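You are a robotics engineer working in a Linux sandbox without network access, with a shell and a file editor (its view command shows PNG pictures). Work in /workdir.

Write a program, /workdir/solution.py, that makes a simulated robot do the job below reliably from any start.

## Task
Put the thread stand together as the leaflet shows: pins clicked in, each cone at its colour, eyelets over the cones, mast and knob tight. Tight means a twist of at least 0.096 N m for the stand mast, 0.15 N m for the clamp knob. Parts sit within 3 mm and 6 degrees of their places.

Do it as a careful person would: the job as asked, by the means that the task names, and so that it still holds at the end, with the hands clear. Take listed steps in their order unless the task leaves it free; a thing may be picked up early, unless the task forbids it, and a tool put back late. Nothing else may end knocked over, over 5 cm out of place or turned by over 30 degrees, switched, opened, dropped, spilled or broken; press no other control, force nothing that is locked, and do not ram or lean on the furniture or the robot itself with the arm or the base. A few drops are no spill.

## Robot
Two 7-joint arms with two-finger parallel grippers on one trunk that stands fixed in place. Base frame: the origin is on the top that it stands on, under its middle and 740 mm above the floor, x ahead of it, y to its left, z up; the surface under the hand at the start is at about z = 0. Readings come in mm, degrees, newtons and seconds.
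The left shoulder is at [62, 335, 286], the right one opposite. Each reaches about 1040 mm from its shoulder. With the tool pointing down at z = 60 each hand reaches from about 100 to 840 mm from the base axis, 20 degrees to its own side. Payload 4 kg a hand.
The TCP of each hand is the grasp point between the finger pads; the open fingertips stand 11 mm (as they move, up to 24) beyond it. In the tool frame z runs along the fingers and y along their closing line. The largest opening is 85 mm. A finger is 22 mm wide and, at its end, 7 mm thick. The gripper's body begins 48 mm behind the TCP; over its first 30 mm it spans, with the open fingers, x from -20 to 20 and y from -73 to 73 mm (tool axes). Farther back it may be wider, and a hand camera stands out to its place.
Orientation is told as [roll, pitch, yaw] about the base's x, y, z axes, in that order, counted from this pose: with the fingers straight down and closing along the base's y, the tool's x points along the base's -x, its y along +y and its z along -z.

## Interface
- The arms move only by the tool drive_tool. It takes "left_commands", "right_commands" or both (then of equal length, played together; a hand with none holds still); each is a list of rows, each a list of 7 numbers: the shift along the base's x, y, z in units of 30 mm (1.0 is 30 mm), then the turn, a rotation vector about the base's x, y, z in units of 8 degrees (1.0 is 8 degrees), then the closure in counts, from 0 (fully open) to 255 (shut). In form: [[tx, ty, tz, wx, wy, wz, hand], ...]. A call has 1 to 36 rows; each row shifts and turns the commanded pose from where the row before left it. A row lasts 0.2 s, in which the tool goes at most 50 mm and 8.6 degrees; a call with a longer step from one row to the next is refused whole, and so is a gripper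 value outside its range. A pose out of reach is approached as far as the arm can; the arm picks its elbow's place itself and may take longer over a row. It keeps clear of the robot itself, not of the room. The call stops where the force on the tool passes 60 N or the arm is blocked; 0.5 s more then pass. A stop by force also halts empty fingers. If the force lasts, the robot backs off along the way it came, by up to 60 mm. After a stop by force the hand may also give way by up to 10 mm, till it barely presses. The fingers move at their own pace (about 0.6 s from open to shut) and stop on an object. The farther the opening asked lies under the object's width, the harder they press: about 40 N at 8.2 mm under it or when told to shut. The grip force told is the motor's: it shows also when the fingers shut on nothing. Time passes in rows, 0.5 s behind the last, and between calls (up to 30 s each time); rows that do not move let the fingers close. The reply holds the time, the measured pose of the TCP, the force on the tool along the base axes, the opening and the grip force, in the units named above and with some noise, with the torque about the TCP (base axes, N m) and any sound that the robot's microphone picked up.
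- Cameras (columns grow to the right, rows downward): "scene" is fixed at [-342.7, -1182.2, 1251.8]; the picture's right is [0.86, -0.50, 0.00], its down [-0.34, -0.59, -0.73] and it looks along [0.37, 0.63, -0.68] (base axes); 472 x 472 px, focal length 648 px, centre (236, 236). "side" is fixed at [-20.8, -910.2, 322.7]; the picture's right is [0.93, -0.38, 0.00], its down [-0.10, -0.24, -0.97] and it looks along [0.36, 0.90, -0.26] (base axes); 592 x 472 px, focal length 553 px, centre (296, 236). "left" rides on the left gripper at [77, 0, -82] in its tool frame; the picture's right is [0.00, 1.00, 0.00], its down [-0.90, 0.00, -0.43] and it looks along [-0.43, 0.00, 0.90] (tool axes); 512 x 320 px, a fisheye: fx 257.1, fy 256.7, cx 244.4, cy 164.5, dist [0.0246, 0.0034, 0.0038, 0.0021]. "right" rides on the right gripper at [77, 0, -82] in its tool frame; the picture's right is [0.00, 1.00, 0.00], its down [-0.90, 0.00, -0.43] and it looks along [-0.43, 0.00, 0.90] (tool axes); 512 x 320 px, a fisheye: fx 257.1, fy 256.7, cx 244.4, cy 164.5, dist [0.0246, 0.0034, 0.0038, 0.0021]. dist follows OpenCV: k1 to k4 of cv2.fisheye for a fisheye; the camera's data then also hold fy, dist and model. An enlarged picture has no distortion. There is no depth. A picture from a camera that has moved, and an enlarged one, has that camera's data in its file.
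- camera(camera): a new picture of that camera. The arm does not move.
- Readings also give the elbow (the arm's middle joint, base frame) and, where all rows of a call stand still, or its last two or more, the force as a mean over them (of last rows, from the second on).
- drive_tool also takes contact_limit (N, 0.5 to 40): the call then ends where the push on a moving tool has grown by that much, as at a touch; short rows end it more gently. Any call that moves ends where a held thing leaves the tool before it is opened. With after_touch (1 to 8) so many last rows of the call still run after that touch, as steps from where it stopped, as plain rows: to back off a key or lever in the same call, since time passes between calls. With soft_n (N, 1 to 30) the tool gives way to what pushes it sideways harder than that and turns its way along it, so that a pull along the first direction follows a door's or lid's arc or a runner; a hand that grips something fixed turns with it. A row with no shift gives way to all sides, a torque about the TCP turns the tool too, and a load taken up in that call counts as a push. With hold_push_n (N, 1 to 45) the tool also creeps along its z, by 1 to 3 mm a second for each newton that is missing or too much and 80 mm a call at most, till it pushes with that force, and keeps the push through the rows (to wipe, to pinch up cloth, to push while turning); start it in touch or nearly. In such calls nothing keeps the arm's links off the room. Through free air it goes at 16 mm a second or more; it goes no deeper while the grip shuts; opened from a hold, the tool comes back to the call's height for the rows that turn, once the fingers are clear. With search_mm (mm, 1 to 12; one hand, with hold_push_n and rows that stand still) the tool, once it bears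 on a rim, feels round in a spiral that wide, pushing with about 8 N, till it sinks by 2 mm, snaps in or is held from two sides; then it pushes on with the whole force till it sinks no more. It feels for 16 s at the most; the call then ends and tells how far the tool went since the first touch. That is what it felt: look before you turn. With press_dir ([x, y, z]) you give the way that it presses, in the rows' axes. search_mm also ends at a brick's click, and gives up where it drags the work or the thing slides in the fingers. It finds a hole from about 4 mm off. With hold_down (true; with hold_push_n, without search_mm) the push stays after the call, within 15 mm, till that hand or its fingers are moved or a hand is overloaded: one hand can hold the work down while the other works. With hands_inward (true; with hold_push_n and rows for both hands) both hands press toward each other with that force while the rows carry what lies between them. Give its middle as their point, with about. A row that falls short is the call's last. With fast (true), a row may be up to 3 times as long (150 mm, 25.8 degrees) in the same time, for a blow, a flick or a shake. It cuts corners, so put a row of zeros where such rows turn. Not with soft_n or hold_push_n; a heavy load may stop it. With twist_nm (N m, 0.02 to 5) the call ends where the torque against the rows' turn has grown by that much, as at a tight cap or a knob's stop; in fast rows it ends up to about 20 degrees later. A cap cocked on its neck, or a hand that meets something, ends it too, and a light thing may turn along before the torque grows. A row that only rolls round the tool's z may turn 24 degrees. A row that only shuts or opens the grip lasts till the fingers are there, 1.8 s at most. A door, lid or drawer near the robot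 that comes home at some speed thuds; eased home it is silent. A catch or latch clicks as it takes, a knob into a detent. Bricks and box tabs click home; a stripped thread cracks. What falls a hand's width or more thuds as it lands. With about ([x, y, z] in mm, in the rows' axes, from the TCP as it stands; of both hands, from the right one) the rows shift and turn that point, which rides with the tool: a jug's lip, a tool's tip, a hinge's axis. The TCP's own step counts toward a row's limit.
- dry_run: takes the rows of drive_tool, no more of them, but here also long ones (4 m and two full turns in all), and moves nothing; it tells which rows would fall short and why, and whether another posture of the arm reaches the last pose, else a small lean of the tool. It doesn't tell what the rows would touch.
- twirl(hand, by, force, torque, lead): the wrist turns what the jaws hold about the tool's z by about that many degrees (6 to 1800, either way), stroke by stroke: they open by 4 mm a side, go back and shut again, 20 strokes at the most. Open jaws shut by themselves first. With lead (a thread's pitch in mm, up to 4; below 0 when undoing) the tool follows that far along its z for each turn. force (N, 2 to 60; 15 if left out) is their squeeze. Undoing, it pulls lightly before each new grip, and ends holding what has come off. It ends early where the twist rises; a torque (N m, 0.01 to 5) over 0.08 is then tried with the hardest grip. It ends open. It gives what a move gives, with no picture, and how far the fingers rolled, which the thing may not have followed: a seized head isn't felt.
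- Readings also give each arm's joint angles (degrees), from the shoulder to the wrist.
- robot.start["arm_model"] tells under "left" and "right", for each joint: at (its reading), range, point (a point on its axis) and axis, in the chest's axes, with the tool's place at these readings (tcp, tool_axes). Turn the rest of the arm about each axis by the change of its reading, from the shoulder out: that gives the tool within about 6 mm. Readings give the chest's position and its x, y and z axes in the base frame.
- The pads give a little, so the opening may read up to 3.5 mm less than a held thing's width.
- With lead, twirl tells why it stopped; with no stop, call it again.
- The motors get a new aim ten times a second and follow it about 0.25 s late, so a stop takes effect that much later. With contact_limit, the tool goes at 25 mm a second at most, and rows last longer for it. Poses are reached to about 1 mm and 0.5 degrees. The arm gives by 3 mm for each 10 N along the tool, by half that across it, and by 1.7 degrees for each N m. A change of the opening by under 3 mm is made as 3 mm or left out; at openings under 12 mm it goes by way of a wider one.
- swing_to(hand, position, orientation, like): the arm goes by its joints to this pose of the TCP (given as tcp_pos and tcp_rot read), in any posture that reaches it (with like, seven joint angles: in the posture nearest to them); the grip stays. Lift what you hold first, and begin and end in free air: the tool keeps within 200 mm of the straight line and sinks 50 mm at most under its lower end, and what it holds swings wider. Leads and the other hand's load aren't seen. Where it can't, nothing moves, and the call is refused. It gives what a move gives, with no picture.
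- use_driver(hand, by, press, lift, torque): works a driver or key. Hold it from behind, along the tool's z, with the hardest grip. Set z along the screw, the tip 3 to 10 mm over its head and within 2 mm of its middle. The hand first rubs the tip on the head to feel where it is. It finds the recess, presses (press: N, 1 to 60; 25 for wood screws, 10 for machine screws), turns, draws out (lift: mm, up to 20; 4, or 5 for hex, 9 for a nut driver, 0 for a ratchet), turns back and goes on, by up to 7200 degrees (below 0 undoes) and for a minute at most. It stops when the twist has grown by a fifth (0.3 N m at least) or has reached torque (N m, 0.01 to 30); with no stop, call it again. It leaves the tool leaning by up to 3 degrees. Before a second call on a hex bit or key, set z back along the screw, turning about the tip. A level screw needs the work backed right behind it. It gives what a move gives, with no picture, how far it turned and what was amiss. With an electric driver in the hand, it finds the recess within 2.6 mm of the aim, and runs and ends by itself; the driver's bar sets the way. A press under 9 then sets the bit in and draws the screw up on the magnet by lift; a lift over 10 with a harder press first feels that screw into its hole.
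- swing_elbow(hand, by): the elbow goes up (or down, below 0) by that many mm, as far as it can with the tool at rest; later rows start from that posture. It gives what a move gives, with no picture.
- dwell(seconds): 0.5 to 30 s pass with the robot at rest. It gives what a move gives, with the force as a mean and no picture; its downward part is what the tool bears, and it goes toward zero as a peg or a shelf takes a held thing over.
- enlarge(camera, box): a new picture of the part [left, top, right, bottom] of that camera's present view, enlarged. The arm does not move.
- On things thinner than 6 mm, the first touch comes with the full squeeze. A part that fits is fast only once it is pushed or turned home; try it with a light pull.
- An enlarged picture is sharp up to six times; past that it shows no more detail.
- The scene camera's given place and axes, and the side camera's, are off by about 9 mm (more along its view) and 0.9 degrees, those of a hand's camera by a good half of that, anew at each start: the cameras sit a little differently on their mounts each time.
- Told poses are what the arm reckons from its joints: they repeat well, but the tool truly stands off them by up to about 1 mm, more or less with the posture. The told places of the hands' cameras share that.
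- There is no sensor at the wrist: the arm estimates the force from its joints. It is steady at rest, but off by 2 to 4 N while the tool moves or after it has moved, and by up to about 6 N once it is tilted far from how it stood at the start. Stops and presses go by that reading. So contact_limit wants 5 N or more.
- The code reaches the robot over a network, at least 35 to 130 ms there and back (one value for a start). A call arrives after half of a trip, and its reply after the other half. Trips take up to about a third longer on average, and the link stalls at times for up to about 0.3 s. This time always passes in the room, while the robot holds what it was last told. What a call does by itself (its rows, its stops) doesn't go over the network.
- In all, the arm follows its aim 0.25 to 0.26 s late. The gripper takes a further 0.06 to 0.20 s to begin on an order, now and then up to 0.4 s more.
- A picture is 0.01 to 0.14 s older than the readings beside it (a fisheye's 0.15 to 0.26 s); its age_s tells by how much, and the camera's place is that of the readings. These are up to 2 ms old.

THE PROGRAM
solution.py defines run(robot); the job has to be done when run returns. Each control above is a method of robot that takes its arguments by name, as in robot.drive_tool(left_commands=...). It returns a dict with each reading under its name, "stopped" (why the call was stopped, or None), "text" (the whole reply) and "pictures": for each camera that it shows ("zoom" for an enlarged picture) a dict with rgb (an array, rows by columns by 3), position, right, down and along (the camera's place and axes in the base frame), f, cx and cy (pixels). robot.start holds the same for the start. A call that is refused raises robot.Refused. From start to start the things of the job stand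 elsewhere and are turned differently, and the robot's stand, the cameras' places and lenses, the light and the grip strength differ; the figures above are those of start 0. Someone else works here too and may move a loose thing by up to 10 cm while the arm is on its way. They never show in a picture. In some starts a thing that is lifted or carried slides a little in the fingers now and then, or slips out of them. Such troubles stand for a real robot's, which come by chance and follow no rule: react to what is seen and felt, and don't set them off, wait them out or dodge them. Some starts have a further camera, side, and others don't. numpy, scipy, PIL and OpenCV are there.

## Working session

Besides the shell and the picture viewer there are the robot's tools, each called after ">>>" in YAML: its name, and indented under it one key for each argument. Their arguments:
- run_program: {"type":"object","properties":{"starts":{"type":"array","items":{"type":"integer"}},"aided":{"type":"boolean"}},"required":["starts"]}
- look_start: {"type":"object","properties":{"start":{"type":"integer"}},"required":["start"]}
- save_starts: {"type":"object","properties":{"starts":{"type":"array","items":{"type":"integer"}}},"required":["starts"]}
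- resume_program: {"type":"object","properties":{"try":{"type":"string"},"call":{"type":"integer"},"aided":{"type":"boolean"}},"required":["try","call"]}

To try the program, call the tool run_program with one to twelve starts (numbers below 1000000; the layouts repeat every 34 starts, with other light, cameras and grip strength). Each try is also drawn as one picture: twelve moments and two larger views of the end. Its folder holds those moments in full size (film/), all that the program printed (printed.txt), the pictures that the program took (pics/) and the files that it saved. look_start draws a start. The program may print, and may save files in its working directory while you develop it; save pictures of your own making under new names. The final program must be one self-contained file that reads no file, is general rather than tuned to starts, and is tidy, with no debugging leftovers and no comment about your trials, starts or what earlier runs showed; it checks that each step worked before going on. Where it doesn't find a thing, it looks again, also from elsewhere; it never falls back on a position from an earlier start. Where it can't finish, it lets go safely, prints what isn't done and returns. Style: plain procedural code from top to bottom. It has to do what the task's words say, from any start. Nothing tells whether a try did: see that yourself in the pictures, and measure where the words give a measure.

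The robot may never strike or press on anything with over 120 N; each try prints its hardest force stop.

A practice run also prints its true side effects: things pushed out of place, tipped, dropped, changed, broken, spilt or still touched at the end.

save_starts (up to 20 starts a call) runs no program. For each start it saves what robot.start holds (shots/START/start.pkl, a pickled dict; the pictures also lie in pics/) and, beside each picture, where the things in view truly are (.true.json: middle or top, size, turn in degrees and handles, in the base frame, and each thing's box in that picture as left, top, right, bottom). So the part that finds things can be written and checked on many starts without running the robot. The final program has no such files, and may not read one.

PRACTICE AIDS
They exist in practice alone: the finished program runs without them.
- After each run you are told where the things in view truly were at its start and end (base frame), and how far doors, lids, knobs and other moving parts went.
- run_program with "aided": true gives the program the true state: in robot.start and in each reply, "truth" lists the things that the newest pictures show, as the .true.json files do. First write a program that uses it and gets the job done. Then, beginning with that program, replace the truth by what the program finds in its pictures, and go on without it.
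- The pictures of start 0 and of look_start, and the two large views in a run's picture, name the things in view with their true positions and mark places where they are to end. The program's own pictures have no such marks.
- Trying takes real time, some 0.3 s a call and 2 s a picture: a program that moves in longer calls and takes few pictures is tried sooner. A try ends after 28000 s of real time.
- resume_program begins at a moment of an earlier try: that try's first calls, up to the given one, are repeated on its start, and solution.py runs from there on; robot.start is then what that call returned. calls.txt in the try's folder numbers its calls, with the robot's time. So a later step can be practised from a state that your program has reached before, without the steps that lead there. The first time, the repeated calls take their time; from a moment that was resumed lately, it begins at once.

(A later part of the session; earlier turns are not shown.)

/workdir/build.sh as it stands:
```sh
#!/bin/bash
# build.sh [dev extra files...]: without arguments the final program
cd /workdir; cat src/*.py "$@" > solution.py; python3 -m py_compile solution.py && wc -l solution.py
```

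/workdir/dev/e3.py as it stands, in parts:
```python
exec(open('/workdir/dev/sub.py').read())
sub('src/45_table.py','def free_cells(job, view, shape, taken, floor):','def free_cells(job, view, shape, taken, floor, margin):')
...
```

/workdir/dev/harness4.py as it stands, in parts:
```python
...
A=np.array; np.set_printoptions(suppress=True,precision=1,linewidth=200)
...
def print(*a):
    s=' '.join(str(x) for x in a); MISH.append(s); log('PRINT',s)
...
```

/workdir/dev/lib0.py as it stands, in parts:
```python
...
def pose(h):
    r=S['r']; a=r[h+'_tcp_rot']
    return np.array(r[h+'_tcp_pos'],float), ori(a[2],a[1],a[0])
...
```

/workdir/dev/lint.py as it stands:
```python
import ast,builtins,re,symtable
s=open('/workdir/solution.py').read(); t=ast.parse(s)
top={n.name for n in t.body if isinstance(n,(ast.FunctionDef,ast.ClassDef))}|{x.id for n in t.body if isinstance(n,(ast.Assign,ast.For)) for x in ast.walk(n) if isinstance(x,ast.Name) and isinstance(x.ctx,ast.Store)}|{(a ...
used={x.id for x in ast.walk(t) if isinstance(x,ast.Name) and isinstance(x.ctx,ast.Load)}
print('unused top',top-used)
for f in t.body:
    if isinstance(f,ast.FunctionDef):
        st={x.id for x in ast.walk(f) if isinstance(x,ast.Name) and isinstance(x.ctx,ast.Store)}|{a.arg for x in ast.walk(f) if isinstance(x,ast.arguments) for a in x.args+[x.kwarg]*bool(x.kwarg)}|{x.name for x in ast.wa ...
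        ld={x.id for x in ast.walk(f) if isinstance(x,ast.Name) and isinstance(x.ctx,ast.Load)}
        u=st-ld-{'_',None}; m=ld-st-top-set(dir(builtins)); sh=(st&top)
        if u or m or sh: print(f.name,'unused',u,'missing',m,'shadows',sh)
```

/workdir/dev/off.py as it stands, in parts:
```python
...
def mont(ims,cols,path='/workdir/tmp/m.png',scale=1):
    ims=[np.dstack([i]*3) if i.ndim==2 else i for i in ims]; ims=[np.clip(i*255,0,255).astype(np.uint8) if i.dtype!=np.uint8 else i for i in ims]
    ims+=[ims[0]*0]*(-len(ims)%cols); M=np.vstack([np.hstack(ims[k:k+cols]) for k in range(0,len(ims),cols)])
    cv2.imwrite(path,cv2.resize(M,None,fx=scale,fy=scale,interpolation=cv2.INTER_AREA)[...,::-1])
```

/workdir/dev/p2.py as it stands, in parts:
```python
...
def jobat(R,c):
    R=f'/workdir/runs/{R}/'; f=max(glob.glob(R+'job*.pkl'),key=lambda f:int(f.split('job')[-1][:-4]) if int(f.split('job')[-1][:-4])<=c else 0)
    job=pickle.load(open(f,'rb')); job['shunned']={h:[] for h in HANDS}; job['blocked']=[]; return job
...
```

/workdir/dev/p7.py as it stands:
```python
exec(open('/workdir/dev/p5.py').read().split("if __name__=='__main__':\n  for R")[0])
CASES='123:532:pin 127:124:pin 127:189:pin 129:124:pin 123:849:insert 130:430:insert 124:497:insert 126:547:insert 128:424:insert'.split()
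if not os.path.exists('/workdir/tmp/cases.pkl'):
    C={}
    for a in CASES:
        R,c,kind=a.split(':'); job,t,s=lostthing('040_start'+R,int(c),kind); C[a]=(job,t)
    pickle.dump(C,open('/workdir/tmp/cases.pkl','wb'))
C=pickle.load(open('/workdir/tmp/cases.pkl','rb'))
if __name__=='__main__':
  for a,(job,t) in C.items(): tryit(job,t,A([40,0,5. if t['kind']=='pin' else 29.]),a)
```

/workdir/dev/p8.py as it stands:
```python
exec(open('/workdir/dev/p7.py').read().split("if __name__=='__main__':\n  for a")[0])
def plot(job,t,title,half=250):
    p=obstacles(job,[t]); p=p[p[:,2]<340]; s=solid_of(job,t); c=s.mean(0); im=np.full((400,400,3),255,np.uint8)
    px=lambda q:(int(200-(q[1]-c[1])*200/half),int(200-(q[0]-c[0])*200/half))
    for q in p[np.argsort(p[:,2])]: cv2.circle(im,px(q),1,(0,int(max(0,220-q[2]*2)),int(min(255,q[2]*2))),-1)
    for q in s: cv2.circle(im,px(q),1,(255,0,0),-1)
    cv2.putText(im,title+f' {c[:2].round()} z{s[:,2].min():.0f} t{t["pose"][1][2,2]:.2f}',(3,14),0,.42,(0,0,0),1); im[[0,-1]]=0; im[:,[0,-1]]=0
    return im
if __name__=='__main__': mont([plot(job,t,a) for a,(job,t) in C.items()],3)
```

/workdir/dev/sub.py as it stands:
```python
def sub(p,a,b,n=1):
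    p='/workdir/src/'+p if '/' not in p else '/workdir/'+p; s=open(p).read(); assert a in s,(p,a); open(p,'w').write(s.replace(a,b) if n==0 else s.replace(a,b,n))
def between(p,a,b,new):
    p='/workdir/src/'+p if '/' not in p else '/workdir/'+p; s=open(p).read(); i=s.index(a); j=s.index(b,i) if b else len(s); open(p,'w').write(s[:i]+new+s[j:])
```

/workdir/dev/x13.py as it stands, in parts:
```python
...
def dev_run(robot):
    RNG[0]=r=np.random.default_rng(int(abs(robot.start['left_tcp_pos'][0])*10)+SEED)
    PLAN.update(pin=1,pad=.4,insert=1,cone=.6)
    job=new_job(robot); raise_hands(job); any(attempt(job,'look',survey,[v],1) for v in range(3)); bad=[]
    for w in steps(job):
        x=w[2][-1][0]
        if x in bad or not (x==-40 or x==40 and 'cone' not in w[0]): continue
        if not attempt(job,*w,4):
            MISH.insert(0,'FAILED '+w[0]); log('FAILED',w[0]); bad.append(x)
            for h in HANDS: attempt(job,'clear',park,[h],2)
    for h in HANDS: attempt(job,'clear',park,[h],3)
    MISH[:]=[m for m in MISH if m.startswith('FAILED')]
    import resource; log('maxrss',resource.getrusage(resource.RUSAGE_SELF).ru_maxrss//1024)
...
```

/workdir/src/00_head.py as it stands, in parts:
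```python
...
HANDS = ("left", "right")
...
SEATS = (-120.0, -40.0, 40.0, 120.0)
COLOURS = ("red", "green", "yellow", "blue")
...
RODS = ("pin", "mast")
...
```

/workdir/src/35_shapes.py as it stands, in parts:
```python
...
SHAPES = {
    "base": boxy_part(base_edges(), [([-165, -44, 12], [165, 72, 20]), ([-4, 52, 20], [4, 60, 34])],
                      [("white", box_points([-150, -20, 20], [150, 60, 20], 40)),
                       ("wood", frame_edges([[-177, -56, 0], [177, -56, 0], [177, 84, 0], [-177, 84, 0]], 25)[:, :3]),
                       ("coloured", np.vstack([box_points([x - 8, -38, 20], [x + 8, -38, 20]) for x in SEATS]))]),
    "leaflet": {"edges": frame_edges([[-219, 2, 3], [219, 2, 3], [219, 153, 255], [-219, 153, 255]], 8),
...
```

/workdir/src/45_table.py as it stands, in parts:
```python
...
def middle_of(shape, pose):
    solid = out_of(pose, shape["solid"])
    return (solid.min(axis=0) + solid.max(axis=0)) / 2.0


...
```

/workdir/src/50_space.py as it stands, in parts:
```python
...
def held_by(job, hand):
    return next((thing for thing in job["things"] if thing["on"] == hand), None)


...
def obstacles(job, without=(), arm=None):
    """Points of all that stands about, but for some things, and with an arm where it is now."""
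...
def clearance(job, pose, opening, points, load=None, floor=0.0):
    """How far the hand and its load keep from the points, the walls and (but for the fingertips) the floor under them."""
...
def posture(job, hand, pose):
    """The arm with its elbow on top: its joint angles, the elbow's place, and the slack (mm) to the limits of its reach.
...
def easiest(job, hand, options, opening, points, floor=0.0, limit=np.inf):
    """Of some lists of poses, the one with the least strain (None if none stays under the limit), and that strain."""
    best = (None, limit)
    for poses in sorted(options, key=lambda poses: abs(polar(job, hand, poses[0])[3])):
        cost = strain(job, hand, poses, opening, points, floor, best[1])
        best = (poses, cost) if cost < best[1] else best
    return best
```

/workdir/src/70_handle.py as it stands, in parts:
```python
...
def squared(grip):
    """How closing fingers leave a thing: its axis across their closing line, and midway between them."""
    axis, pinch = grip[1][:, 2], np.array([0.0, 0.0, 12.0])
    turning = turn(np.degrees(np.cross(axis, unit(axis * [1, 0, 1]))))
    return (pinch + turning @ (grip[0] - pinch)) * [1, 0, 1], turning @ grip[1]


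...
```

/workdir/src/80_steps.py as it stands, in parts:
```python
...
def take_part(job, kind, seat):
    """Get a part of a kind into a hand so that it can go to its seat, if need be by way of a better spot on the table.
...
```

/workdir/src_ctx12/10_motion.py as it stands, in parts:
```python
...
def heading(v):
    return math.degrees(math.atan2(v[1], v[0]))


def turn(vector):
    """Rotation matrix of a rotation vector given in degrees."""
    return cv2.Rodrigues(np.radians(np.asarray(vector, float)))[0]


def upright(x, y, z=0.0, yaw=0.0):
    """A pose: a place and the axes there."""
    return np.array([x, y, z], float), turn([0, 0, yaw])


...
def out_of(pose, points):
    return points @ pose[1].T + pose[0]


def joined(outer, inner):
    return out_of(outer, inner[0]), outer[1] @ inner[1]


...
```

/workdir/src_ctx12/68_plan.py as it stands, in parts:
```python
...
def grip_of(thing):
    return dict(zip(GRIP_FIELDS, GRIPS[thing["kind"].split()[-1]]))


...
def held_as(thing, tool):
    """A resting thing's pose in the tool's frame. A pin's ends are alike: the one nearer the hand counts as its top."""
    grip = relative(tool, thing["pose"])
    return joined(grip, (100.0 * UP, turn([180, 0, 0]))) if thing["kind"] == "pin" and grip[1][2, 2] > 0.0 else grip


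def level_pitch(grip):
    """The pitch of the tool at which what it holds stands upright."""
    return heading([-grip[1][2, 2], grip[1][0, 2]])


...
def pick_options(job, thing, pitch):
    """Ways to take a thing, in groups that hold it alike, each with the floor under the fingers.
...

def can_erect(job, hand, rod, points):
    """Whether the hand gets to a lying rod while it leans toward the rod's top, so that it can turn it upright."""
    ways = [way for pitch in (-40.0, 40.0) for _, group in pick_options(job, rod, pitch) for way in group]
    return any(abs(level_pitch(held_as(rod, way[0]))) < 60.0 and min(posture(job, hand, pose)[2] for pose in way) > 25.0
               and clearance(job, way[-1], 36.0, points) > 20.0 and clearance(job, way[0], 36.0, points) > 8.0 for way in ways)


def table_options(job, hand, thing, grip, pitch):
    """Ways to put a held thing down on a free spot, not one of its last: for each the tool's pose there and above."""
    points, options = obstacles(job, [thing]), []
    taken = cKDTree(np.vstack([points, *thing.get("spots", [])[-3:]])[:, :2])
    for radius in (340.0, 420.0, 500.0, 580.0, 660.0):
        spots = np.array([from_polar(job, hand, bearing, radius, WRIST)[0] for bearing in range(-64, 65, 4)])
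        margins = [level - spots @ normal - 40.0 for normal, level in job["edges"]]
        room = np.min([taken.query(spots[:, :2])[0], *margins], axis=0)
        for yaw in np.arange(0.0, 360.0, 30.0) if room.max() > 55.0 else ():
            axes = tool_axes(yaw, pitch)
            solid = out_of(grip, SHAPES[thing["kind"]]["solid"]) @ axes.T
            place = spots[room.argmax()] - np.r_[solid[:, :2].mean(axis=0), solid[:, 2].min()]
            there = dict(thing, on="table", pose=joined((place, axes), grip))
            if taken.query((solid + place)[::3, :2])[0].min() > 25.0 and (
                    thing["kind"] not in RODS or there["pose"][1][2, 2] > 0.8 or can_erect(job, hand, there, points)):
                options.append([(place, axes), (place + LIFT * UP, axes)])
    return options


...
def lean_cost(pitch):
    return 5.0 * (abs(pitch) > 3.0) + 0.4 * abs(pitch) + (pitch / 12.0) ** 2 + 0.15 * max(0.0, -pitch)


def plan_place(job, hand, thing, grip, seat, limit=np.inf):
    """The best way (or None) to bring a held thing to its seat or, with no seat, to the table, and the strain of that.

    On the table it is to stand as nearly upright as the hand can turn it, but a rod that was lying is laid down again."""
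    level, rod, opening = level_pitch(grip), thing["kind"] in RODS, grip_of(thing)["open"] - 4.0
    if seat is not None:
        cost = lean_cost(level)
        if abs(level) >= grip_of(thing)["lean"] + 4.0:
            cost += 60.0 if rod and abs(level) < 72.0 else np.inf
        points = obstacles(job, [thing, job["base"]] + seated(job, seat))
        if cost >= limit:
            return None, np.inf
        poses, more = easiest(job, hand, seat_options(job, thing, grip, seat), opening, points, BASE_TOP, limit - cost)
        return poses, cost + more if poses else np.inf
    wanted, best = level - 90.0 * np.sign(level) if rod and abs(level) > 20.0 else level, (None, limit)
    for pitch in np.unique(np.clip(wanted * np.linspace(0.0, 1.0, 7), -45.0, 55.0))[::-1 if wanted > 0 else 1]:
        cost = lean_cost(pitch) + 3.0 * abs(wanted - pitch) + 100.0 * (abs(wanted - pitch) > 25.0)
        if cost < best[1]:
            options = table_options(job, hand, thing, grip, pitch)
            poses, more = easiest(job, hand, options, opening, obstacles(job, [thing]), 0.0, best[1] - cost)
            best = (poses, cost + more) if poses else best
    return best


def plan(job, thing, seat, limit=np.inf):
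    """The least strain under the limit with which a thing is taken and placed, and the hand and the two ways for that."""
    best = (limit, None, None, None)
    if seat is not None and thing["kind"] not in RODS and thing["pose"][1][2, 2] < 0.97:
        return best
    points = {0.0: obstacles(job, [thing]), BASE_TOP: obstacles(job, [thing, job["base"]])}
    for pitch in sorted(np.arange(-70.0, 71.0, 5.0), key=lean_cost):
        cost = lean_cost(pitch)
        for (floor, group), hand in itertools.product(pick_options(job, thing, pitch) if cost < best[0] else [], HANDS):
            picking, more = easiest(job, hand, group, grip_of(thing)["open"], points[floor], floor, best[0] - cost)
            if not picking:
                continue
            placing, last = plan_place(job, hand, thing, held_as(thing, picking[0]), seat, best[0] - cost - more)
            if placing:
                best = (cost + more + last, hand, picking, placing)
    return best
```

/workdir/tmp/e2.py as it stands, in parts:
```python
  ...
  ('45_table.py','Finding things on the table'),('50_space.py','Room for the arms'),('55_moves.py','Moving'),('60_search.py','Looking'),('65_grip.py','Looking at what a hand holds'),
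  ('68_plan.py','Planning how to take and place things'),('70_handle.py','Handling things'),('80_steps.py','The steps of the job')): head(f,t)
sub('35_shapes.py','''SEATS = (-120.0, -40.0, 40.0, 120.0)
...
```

View /workdir/tmp/m.png

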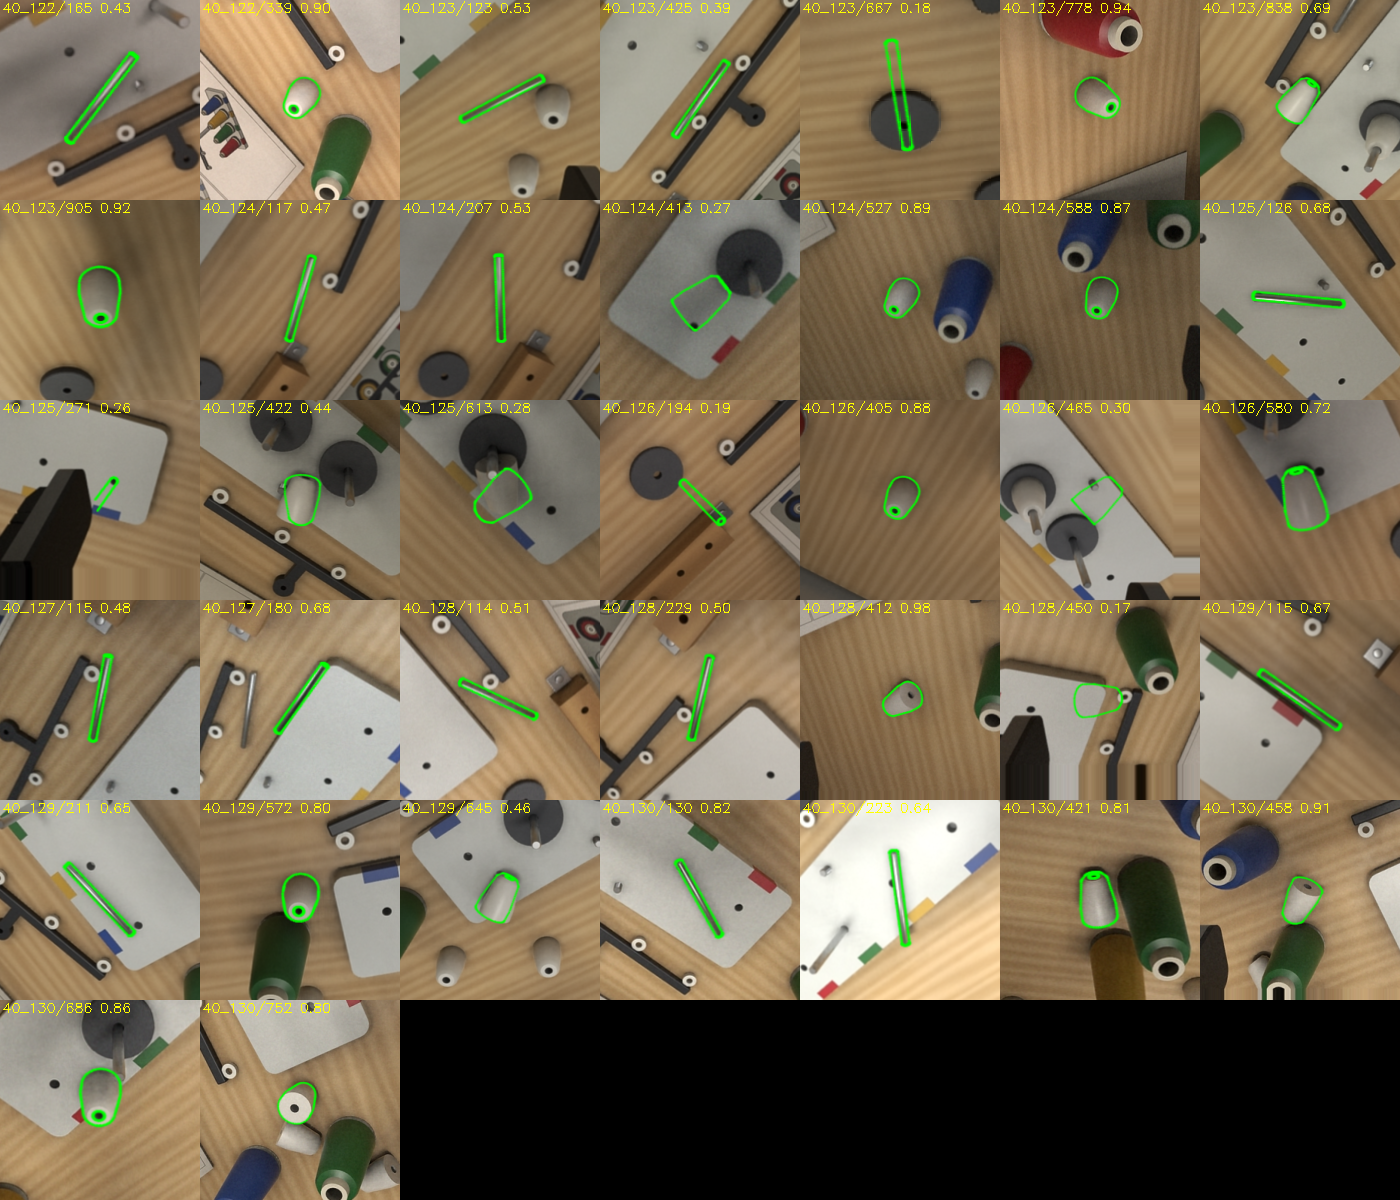

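```bash
cd /workdir
cat > dev/k1.py <<'EOF'
# kinematic emulation of take_part for parts that rolled against something. args: kind n [seed]
exec(open('/workdir/dev/p8.py').read().split("if __name__=='__main__': mont")[0])
from multiprocessing import Pool
import copy
cv2.setNumThreads(1)
LOGS=[]
def ease_arm(*a): pass
def make_room(*a): pass
def pick(job,hand,thing,poses): thing.update(on=hand,pose=squared(held_as(thing,poses[0])),taken=True)
def settle_pose(kind,pose):
    sh=SHAPES[kind]; t=math.degrees(math.acos(np.clip(pose[1][2,2],-1,1))); m=middle_of(sh,pose)
    if 'round' not in sh: return upright(*pose[0][:2],0,heading(pose[1][:,0]))
    if t<(20 if kind not in RODS else 4): return upright(*pose[0][:2])
    if kind=='insert' and t>160: return lie(kind,*m[:2],0,0,180)
    return lie(kind,*m[:2],heading(pose[1][:,2]),0,sh['tilts'][1] if kind!='pad' else 0)
def put_down(job,hand):
    t=held_by(job,hand); poses,_=plan_place(job,hand,t,t['pose'],None)
    t.update(on='table',pose=settle_pose(t['kind'],joined(poses[0],t['pose']))); t.setdefault('spots',[]).append(middle_of(SHAPES[t['kind']],t['pose'])); LOGS.append('put '+t['kind'].split()[-1])
def reach_in(job,hands,options,opening,without,guide): LOGS.append('shove'); return hands[0],None
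def nudge(*a,**k): pass
def find_again(job,t): t['on']='table'
def make(kind,seed):
    r=np.random.default_rng(seed); R=r.choice(JOBS); job=jobat(R,140); job['aim']=dict.fromkeys(HANDS)
    T=job['things']; rack=T[2]['pose']
    for t in T:
        if t['kind'] in RODS: t.update(on='rack',pose=t['home'])
    pins=[t for t in T if t['kind']=='pin']; n=r.integers(4)
    def seat(k,z,n):
        L=[t for t in T if t['kind']==k]
        for t,x in zip(L[:n],SEATS): t.update(on='stand',pose=upright(x,0,z))
        for t in L[n+1:]:
            t['kind']='spare '+k; SHAPES['spare '+k]=SHAPES[k]
        return L[min(n,3)]
    if kind=='pin': t=seat('pin',5,n); z=5.
    else:
        seat('pin',5,4); seat('pad',20,4); z=29.
        if kind=='insert': t=seat('insert',29,n)
        else: seat('insert',29,4); t=next(t for t in T if t['kind']==kind)
    S=A([SEATS[n],0,z]); a,b=t['pose'][0],out_of(job['base']['pose'],S); P=obstacles(job,[t]); P=P[P[:,2]<40]; K=cKDTree(P[:,:2]); tl=SHAPES[kind]['tilts'][1]
    for _ in range(999):
        p=(a+(b-a)*r.random())[:2]+r.normal(0,30,2); yaw=r.uniform(0,360); pose=lie(kind,*p,yaw,0,tl); d=lambda pose:K.query(out_of(pose,SHAPES[kind]['solid'])[:,:2])
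        if d(pose)[0].min()<8: continue
        for k in range(200):
            g,i=d(pose)
            if g.min()<4: break
            p=p+2*turn([0,0,yaw])[:2,1]; pose=lie(kind,*p,yaw,0,tl)
        else: continue
        way=turn([0,0,yaw])[:2,1]
        if r.random()<.6:   # swings till it lies along the obstacle
            for k in range(150):
                C=[(p+1.0*way,yaw+dy) for dy in (0,-1.5,1.5)]; C=[c for c in C if d(lie(kind,*c[0],c[1],0,tl))[0].min()>3.2]
                if not C: break
                p,yaw=C[0]
        if all(n_[:2]@p<l-40 for n_,l in job['edges']): break
    t.update(on='table',pose=lie(kind,*p,yaw,0,tl),taken=True); return job,t,S,R
def one(a):
    kind,seed=a; job,t,S,R=make(kind,seed); im=plot(job,t,f'{seed} {R[-3:]}'); LOGS.clear(); t0=time.time(); ok=False
    for k in range(2):
        try: take_part(job,kind,S); ok=True; break
        except Mishap as e: LOGS.append('!'+str(e)[:12])
    return seed,ok,list(LOGS),time.time()-t0,im
JOBS=[f'040_start{s}' for s in range(122,131)]+[f'037_start{s}' for s in (100,101,102,103,104,105,106,108,109,111)]
if __name__=='__main__':
    seeds=[int(x) for x in sys.argv[3:]] or range(int(sys.argv[2]))
    with Pool(2) as Q: Rr=Q.map(one,[(sys.argv[1].replace('_',' '),s) for s in seeds],1)
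    print(sum(r[1] for r in Rr),'of',len(Rr),'; '.join(f"{r[0]}{'' if r[1] else ' FAIL'}:{','.join(r[2])} {r[3]:.0f}s" for r in Rr if r[2] or not r[1]))
    bad=[r[4] for r in Rr if not r[1]][:12]
    if bad: mont(bad,4,scale=.8)
EOF
time python3 dev/k1.py pin 50
```

```text
49 of 50 0:put pin 8s; 1:put pin 6s; 5:put bar,shove 6s; 6:put pin 6s; 7:put pin,put pin 12s; 9:shove 5s; 10:put pad,shove 6s; 14:put pin,put pin 12s; 15:shove 5s; 18:shove 5s; 19:put pin,put pin 8s; 22:put pin 9s; 23:put pin 5s; 24:put pin 8s; 26:put pin 6s; 28:shove,put pin 10s; 29:put bar,shove,shove 17s; 30:put pin 7s; 32:put bar 4s; 33:put bar,shove 6s; 34:put pin 7s; 36:put bar,shove,put pin,put pin 21s; 37:put pin,put pin 14s; 40:put pin,put pin 11s; 42:put pin 4s; 43:put pin 8s; 44:shove 5s; 45:shove 10s; 46:put pin 9s; 47 FAIL:!no hand can ,!no hand can  29s
real	2m46.301s
user	4m46.486s
sys	0m1.706s
```

```bash
cd /workdir && cp tmp/m.png tmp/m1.png; time python3 dev/k1.py insert 40; cp tmp/m.png tmp/m2.png; time python3 dev/k1.py red_cone 24; cp tmp/m.png tmp/m3.png
```

```text
15 of 40 0 FAIL:shove,put insert,put insert,put insert,put insert,put insert,!the insert c,put insert,put insert,put insert,put insert,put insert,put insert,!the insert c 19s; 1:put insert,put insert,put insert 3s; 2 FAIL:put insert,put insert,put insert,put insert,put insert,put insert,!the insert c,put insert,put insert,put insert,put insert,put insert,put insert,!the insert c 11s; 3:put cone,put insert 3s; 4:shove,put insert 10s; 5 FAIL:put cone,put insert,put insert,put insert,put insert,put insert,!the insert c,put insert,put insert,put insert,put insert,put insert,put insert,!the insert c 11s; 6 FAIL:put cone,put insert,put insert,put insert,put insert,put insert,!the insert c,put insert,put insert,put insert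,put insert,put insert,put insert,!the insert c 8s; 7:put cone,put insert 1s; 8:shove,put cone,put insert 2s; 9:put cone,put insert 2s; 10:put bar,put cone,shove,put insert 3s; 11:put bar,put insert,put insert,put insert 4s; 12:put insert,put insert,put insert,put insert,put insert,put insert,!the insert c,put insert 6s; 13 FAIL:shove,put insert,put insert,put insert,put insert,put insert,!the insert c,put insert,put insert,put insert,put insert,put insert,put insert,!the insert c 12s; 14 FAIL:put cone,put insert,put insert,put insert,put insert,put insert,!the insert c,put insert,put insert,put insert,put insert,put insert,put insert,!the insert c 10s; 15 FAIL:shove,put insert,put insert,put insert,put insert,put insert,!the insert c,put insert,put insert,put insert,put insert,put insert,put insert,!the insert c 8s; 16 FAIL:put cone,put insert,put insert,put insert,put insert,put insert,!the insert c,put insert,put insert,put insert,put insert,put insert,put insert,!the insert c 8s; 17 FAIL:put cone,put insert,put insert,put insert,put insert,put insert,!the insert c,put insert,put insert,put insert,put insert,put insert,put insert,!the insert c 13s; 18 FAIL:put insert,put insert,put insert,put insert,put insert,put insert,!the insert c,put insert,put insert,put insert,put insert,put insert,put insert,!the insert c 6s; 19:put insert,put insert,put insert,put insert 4s; 20 FAIL:shove,put insert,put insert,put insert,put insert,put insert,!the insert c,put insert,put insert,put insert,put insert,put insert,put insert,!the insert c 6s; 21 FAIL:shove,put insert,put insert,put insert,put insert,put insert,!the insert c,put insert,put insert,put insert,put insert,put insert,put insert,!the insert c 14s; 22:put insert,put insert 3s; 23 FAIL:shove,put insert,put insert,put insert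,put insert,put insert,!the insert c,put insert,put insert,put insert,put insert,put insert,put insert,!the insert c 8s; 24 FAIL:shove,put insert,put insert,put insert,put insert,put insert,!the insert c,put insert,put insert,put insert,put insert,put insert,put insert,!the insert c 22s; 25 FAIL:put insert,put insert,put insert,put insert,put insert,put insert,!the insert c,put insert,put insert,put insert,put insert,put insert,put insert,!the insert c 9s; 26:put cone,put insert 3s; 27 FAIL:shove,put insert,put insert,put insert,put insert,put insert,!the insert c,put insert,put insert,put insert,put insert,put insert,put insert,!the insert c 7s; 28 FAIL:shove,put insert,put insert,put insert,put insert,put insert,!the insert c,put insert,put insert,put insert,put insert,put insert,put insert,!the insert c 18s; 29 FAIL:put insert,put insert,put insert,put insert,put insert,put insert,!the insert c,put insert,put insert,put insert,put insert,put insert,put insert,!the insert c 10s; 30:put bar,shove,put insert 6s; 31 FAIL:shove,put insert,put insert,put insert,put insert,put insert,!the insert c,put insert,put insert,put insert,put insert,put insert,put insert,!the insert c 8s; 32 FAIL:put cone,put insert,put insert,put insert,put insert,put insert,!the insert c,put insert,put insert,put insert,put insert,put insert,put insert,!the insert c 8s; 33 FAIL:put insert,shove,put insert,put insert,put insert,put insert,!the insert c,put insert,put insert,put insert,put insert,put insert,put insert,!the insert c 7s; 34 FAIL:put insert,put insert,put insert,put insert,put insert,put insert,!the insert c,put insert,put insert,put insert,put insert,put insert,put insert,!the insert c 9s; 35 FAIL:put insert,put insert,put insert,put insert,put insert,put insert,!the insert c,put insert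,put insert,put insert,put insert,put insert,put insert,!the insert c 10s; 36 FAIL:put insert,put insert,put insert,put insert,put insert,put insert,!the insert c,put insert,put insert,put insert,put insert,put insert,put insert,!the insert c 8s; 37:put cone,put insert,put insert 2s; 38 FAIL:put insert,put insert,put insert,put insert,put insert,put insert,!the insert c,put insert,put insert,put insert,put insert,put insert,put insert,!the insert c 11s; 39:put bar,put insert 3s
20 of 24 0:put cone,put cone,put cone 2s; 1 FAIL:put cone,put cone,put cone,put cone,put cone,put cone,!the red cone,put cone,put cone,put cone,put cone,put cone,put cone,!the red cone 13s; 2:put cone 1s; 3:put cone,put cone,put cone 2s; 4:put cone,put cone 1s; 5:put cone,put cone 1s; 6:put cone,shove,put cone,put cone 2s; 7:put cone,put cone,put cone 1s; 8:put cone,put cone 1s; 9:put cone,put cone,put cone 2s; 10:put cone,put cone 1s; 11:put cone 1s; 12:shove,put cone,put cone,put cone 4s; 13:put cone,put cone,put cone,put cone,put cone,put cone,!the red cone 5s; 14:put cone,put cone,put cone,put cone,put cone,put cone,!the red cone 3s; 15:put cone 1s; 16 FAIL:put cone,put cone,put cone,put cone,put cone,put cone,!the red cone,put cone,put cone,put cone,put cone,put cone,put cone,!the red cone 9s; 17:put cone,put cone 1s; 18 FAIL:put cone,put cone,put cone,put cone,put cone,put cone,!the red cone,put cone,put cone,put cone,put cone,put cone,put cone,!the red cone 5s; 19:put cone,put cone 2s; 20:put cone,put cone,put cone 2s; 21:put cone,put cone,put cone 2s; 22 FAIL:put cone,put cone,put cone,put cone,put cone,put cone,!the red cone,put cone,put cone,put cone,put cone,put cone,put cone,!the red cone 13s; 23:put cone,shove,put cone 2s
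real	2m42.489s
user	4m56.148s
sys	0m2.433s

real	0m45.965s
user	1m18.092s
sys	0m0.332s
```

```bash
cd /workdir && cat > tmp/e.py <<'EOF'
exec(open('/workdir/dev/sub.py').read())
between('68_plan.py','def can_erect','def table_options','''def can_erect(job, hand, thing, points):
    """Whether the hand gets to a lying thing while it leans toward the thing's top, so that it can turn it upright."""
    ways = [way for pitch in (-42.0, 42.0) for _, group in pick_options(job, thing, pitch) for way in group]
    opening = grip_of(thing)["open"] + 4.0
    return any(abs(level_pitch(held_as(thing, way[0]))) < 62.0 and min(posture(job, hand, pose)[2] for pose in way) > 25.0
               and clearance(job, way[-1], opening, points) > 15.0 and clearance(job, way[0], opening, points) > 8.0
               for way in ways)


''')
sub('68_plan.py','''                    thing["kind"] not in RODS or there["pose"][1][2, 2] > 0.8 or can_erect(job, hand, there, points)):''','''                    there["pose"][1][2, 2] > 0.85 or can_erect(job, hand, there, points)):''')
between('68_plan.py','    wanted, best = level - 90.0','def plan(','''    best = (None, limit)
    for lying in (True,) if rod and abs(level) > 20.0 else (False, True):
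        wanted = level - math.copysign(92.0, level) * lying
        for pitch in np.unique(np.clip(wanted * np.linspace(0.0, 1.0, 7), -45.0, 55.0))[::-1 if wanted > 0 else 1]:
            cost = lean_cost(pitch) + 3.0 * abs(wanted - pitch) + 200.0 * (lying and not rod)
            if cost < best[1] and abs(wanted - pitch) < 25.0:
                options = table_options(job, hand, thing, grip, pitch)
                poses, more = easiest(job, hand, options, opening, obstacles(job, [thing]), 0.0, best[1] - cost)
                best = (poses, cost + more) if poses else best
    return best


''')
sub('68_plan.py','On the table it is to stand as nearly upright as the hand can turn it, but a rod that was lying is laid down again.','On the table it is to stand upright. A rod that was lying, or what the hand cannot turn so far, is laid down instead.')
sub('dev/k1.py',"t<(20 if kind not in RODS else 4)","t<(27 if kind not in RODS else 4)")
sub('dev/k1.py',"""{','.join(r[2])} {r[3]:.0f}s" for""","""{''.join(x[4] if x[0]=='p' else 'S' if x[0]=='s' else '!' for x in r[2])}" for""")
sub('dev/k1.py',"LOGS.append('put '+t['kind'].split()[-1])","LOGS.append('put '+(str.upper if t['pose'][1][2,2]>.9 else str)(t['kind'].split()[-1]))")
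EOF
python3 tmp/e.py;  time python3 dev/k1.py insert 40; cp tmp/m.png tmp/m2.png; time python3 dev/k1.py red_cone 24; cp tmp/m.png tmp/m3.png
```

```text
40 of 40 0:SiI; 1:iI; 2:iI; 3:CI; 4:SI; 5:CiI; 6:CiI; 7:CI; 8:SCI; 9:CI; 10:BCSI; 11:BI; 12:iI; 13:SI; 14:CiI; 15:SiI; 16:CI; 17:CI; 18:iI; 19:IiI; 20:SiI; 21:SI; 22:IiI; 23:SI; 24:SiI; 25:II; 26:CI; 27:SiI; 28:SiI; 29:II; 30:BSI; 31:SiI; 32:CiI; 33:ISiI; 34:iI; 35:iI; 36:iI; 37:CiI; 38:II; 39:BI
24 of 24 0:CcC; 1:CcC; 2:C; 3:cC; 4:CC; 5:CcC; 6:CScC; 7:cC; 8:CC; 9:CcC; 10:CC; 11:C; 12:ScC; 13:C; 14:cC; 15:C; 16:CC; 17:CC; 18:cC; 19:CC; 20:CcC; 21:cC; 22:cC; 23:CSC
real	1m37.571s
user	3m3.100s
sys	0m2.236s

real	0m44.934s
user	1m26.337s
sys	0m0.375s
```

```bash
cd /workdir && cat > tmp/e.py <<'EOF'
exec(open('/workdir/dev/sub.py').read())
sub('dev/k1.py',"""        else: seat('insert',29,4); t=next(t for t in T if t['kind']==kind)
    S=A([SEATS[n],0,z]);""","""        else: seat('insert',29,4); t=next(t for t in T if t['kind']==kind)
        if kind in('mast','knob'):
            for c,x in zip(COLOURS,SEATS): next(t for t in T if t['kind']==c+' cone').update(on='stand',pose=upright(x,0,29))
        if kind=='knob': T[-1].update(on='stand',pose=upright(0,56,20)); T[3].update(on='stand',pose=upright(0,56,220))
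    S=A({'mast':[0,56,20.],'knob':[0,56,230.]}.get(kind,[SEATS[n],0,z]));""")
sub('dev/k1.py',"tl=SHAPES[kind]['tilts'][1]","tl=int(os.environ.get('T',SHAPES[kind]['tilts'][1]))")
sub('dev/k1.py',"if kind=='insert' and t>160","if kind in('insert','knob') and t>160")
EOF
python3 tmp/e.py; T=180 python3 dev/k1.py insert 12;  python3 dev/k1.py knob 16; T=180 python3 dev/k1.py knob 8; python3 dev/k1.py mast 20; cp tmp/m.png tmp/m2.png; python3 dev/k1.py pin 50
```

```text
10 of 12 0:SiI; 1 FAIL:BS!!; 2:iI; 3:CiI; 4:iI; 5:iI; 6:CSSiI!; 7:CiI; 8:iI; 9 FAIL:CSSS!!; 10:BiI; 11:iI
15 of 16 0:SK; 1 FAIL:!!; 2:SK; 3:SK; 4:SK; 5:SK; 6:SkK; 7:SK; 8:SkK; 9:SkK; 10:SSSK; 11:SK; 12:SK; 13:SkK; 14:SkK; 15:SK
7 of 8 0:kK; 1 FAIL:!!; 2:SkK; 3:kK; 4:kK; 5:SkK; 6:SkK; 7:SSSkK!
20 of 20 1:BS; 5:BKS; 6:Sm; 8:BS; 11:S; 12:m; 16:m; 17:Sm; 19:mmmmmm!mm
49 of 50 0:p; 1:p; 5:BS; 6:p; 7:p; 9:S; 10:PS; 14:pp; 15:S; 18:S; 19:p; 22:p; 23:p; 24:p; 26:p; 28:Sp; 29:BSS; 30:p; 32:B; 33:BS; 34:p; 36:BSpp; 37:p; 40:p; 42:p; 43:p; 44:S; 45:S; 46:p; 47 FAIL:!!
```

```bash
cd /workdir && cat >> dev/x13.py <<'EOF'
_choose=choose
def choose(job,parts,seat):
    return _choose(job,[p for p in parts if p.get('taken') and p['on'] in('table','rack')] or parts,seat)
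EOF
sed -i 's/if not attempt(job,\*w,4)/if not attempt(job,*w,5)/' dev/x13.py
./build.sh && python3 dev/lint.py; ./build.sh dev/harness4.py dev/x13.py
```

```text
2098 solution.py
unused top {'run'}
upright unused set() missing set() shadows {'x', 'y'}
base_edges unused set() missing set() shadows {'x', 'y'}
bar_edges unused set() missing set() shadows {'x'}
thread_cone unused set() missing set() shadows {'colour'}
materials unused set() missing set() shadows {'colour'}
table_view unused set() missing set() shadows {'x', 'y'}
match unused set() missing set() shadows {'x', 'y'}
stance unused set() missing set() shadows {'x', 'y'}
from_polar unused set() missing set() shadows {'x', 'y'}
mark_colours unused set() missing set() shadows {'colour', 'x'}
survey unused set() missing set() shadows {'x'}
steps unused set() missing set() shadows {'colour', 'x'}
new_job unused set() missing set() shadows {'colour'}
2250 solution.py
```

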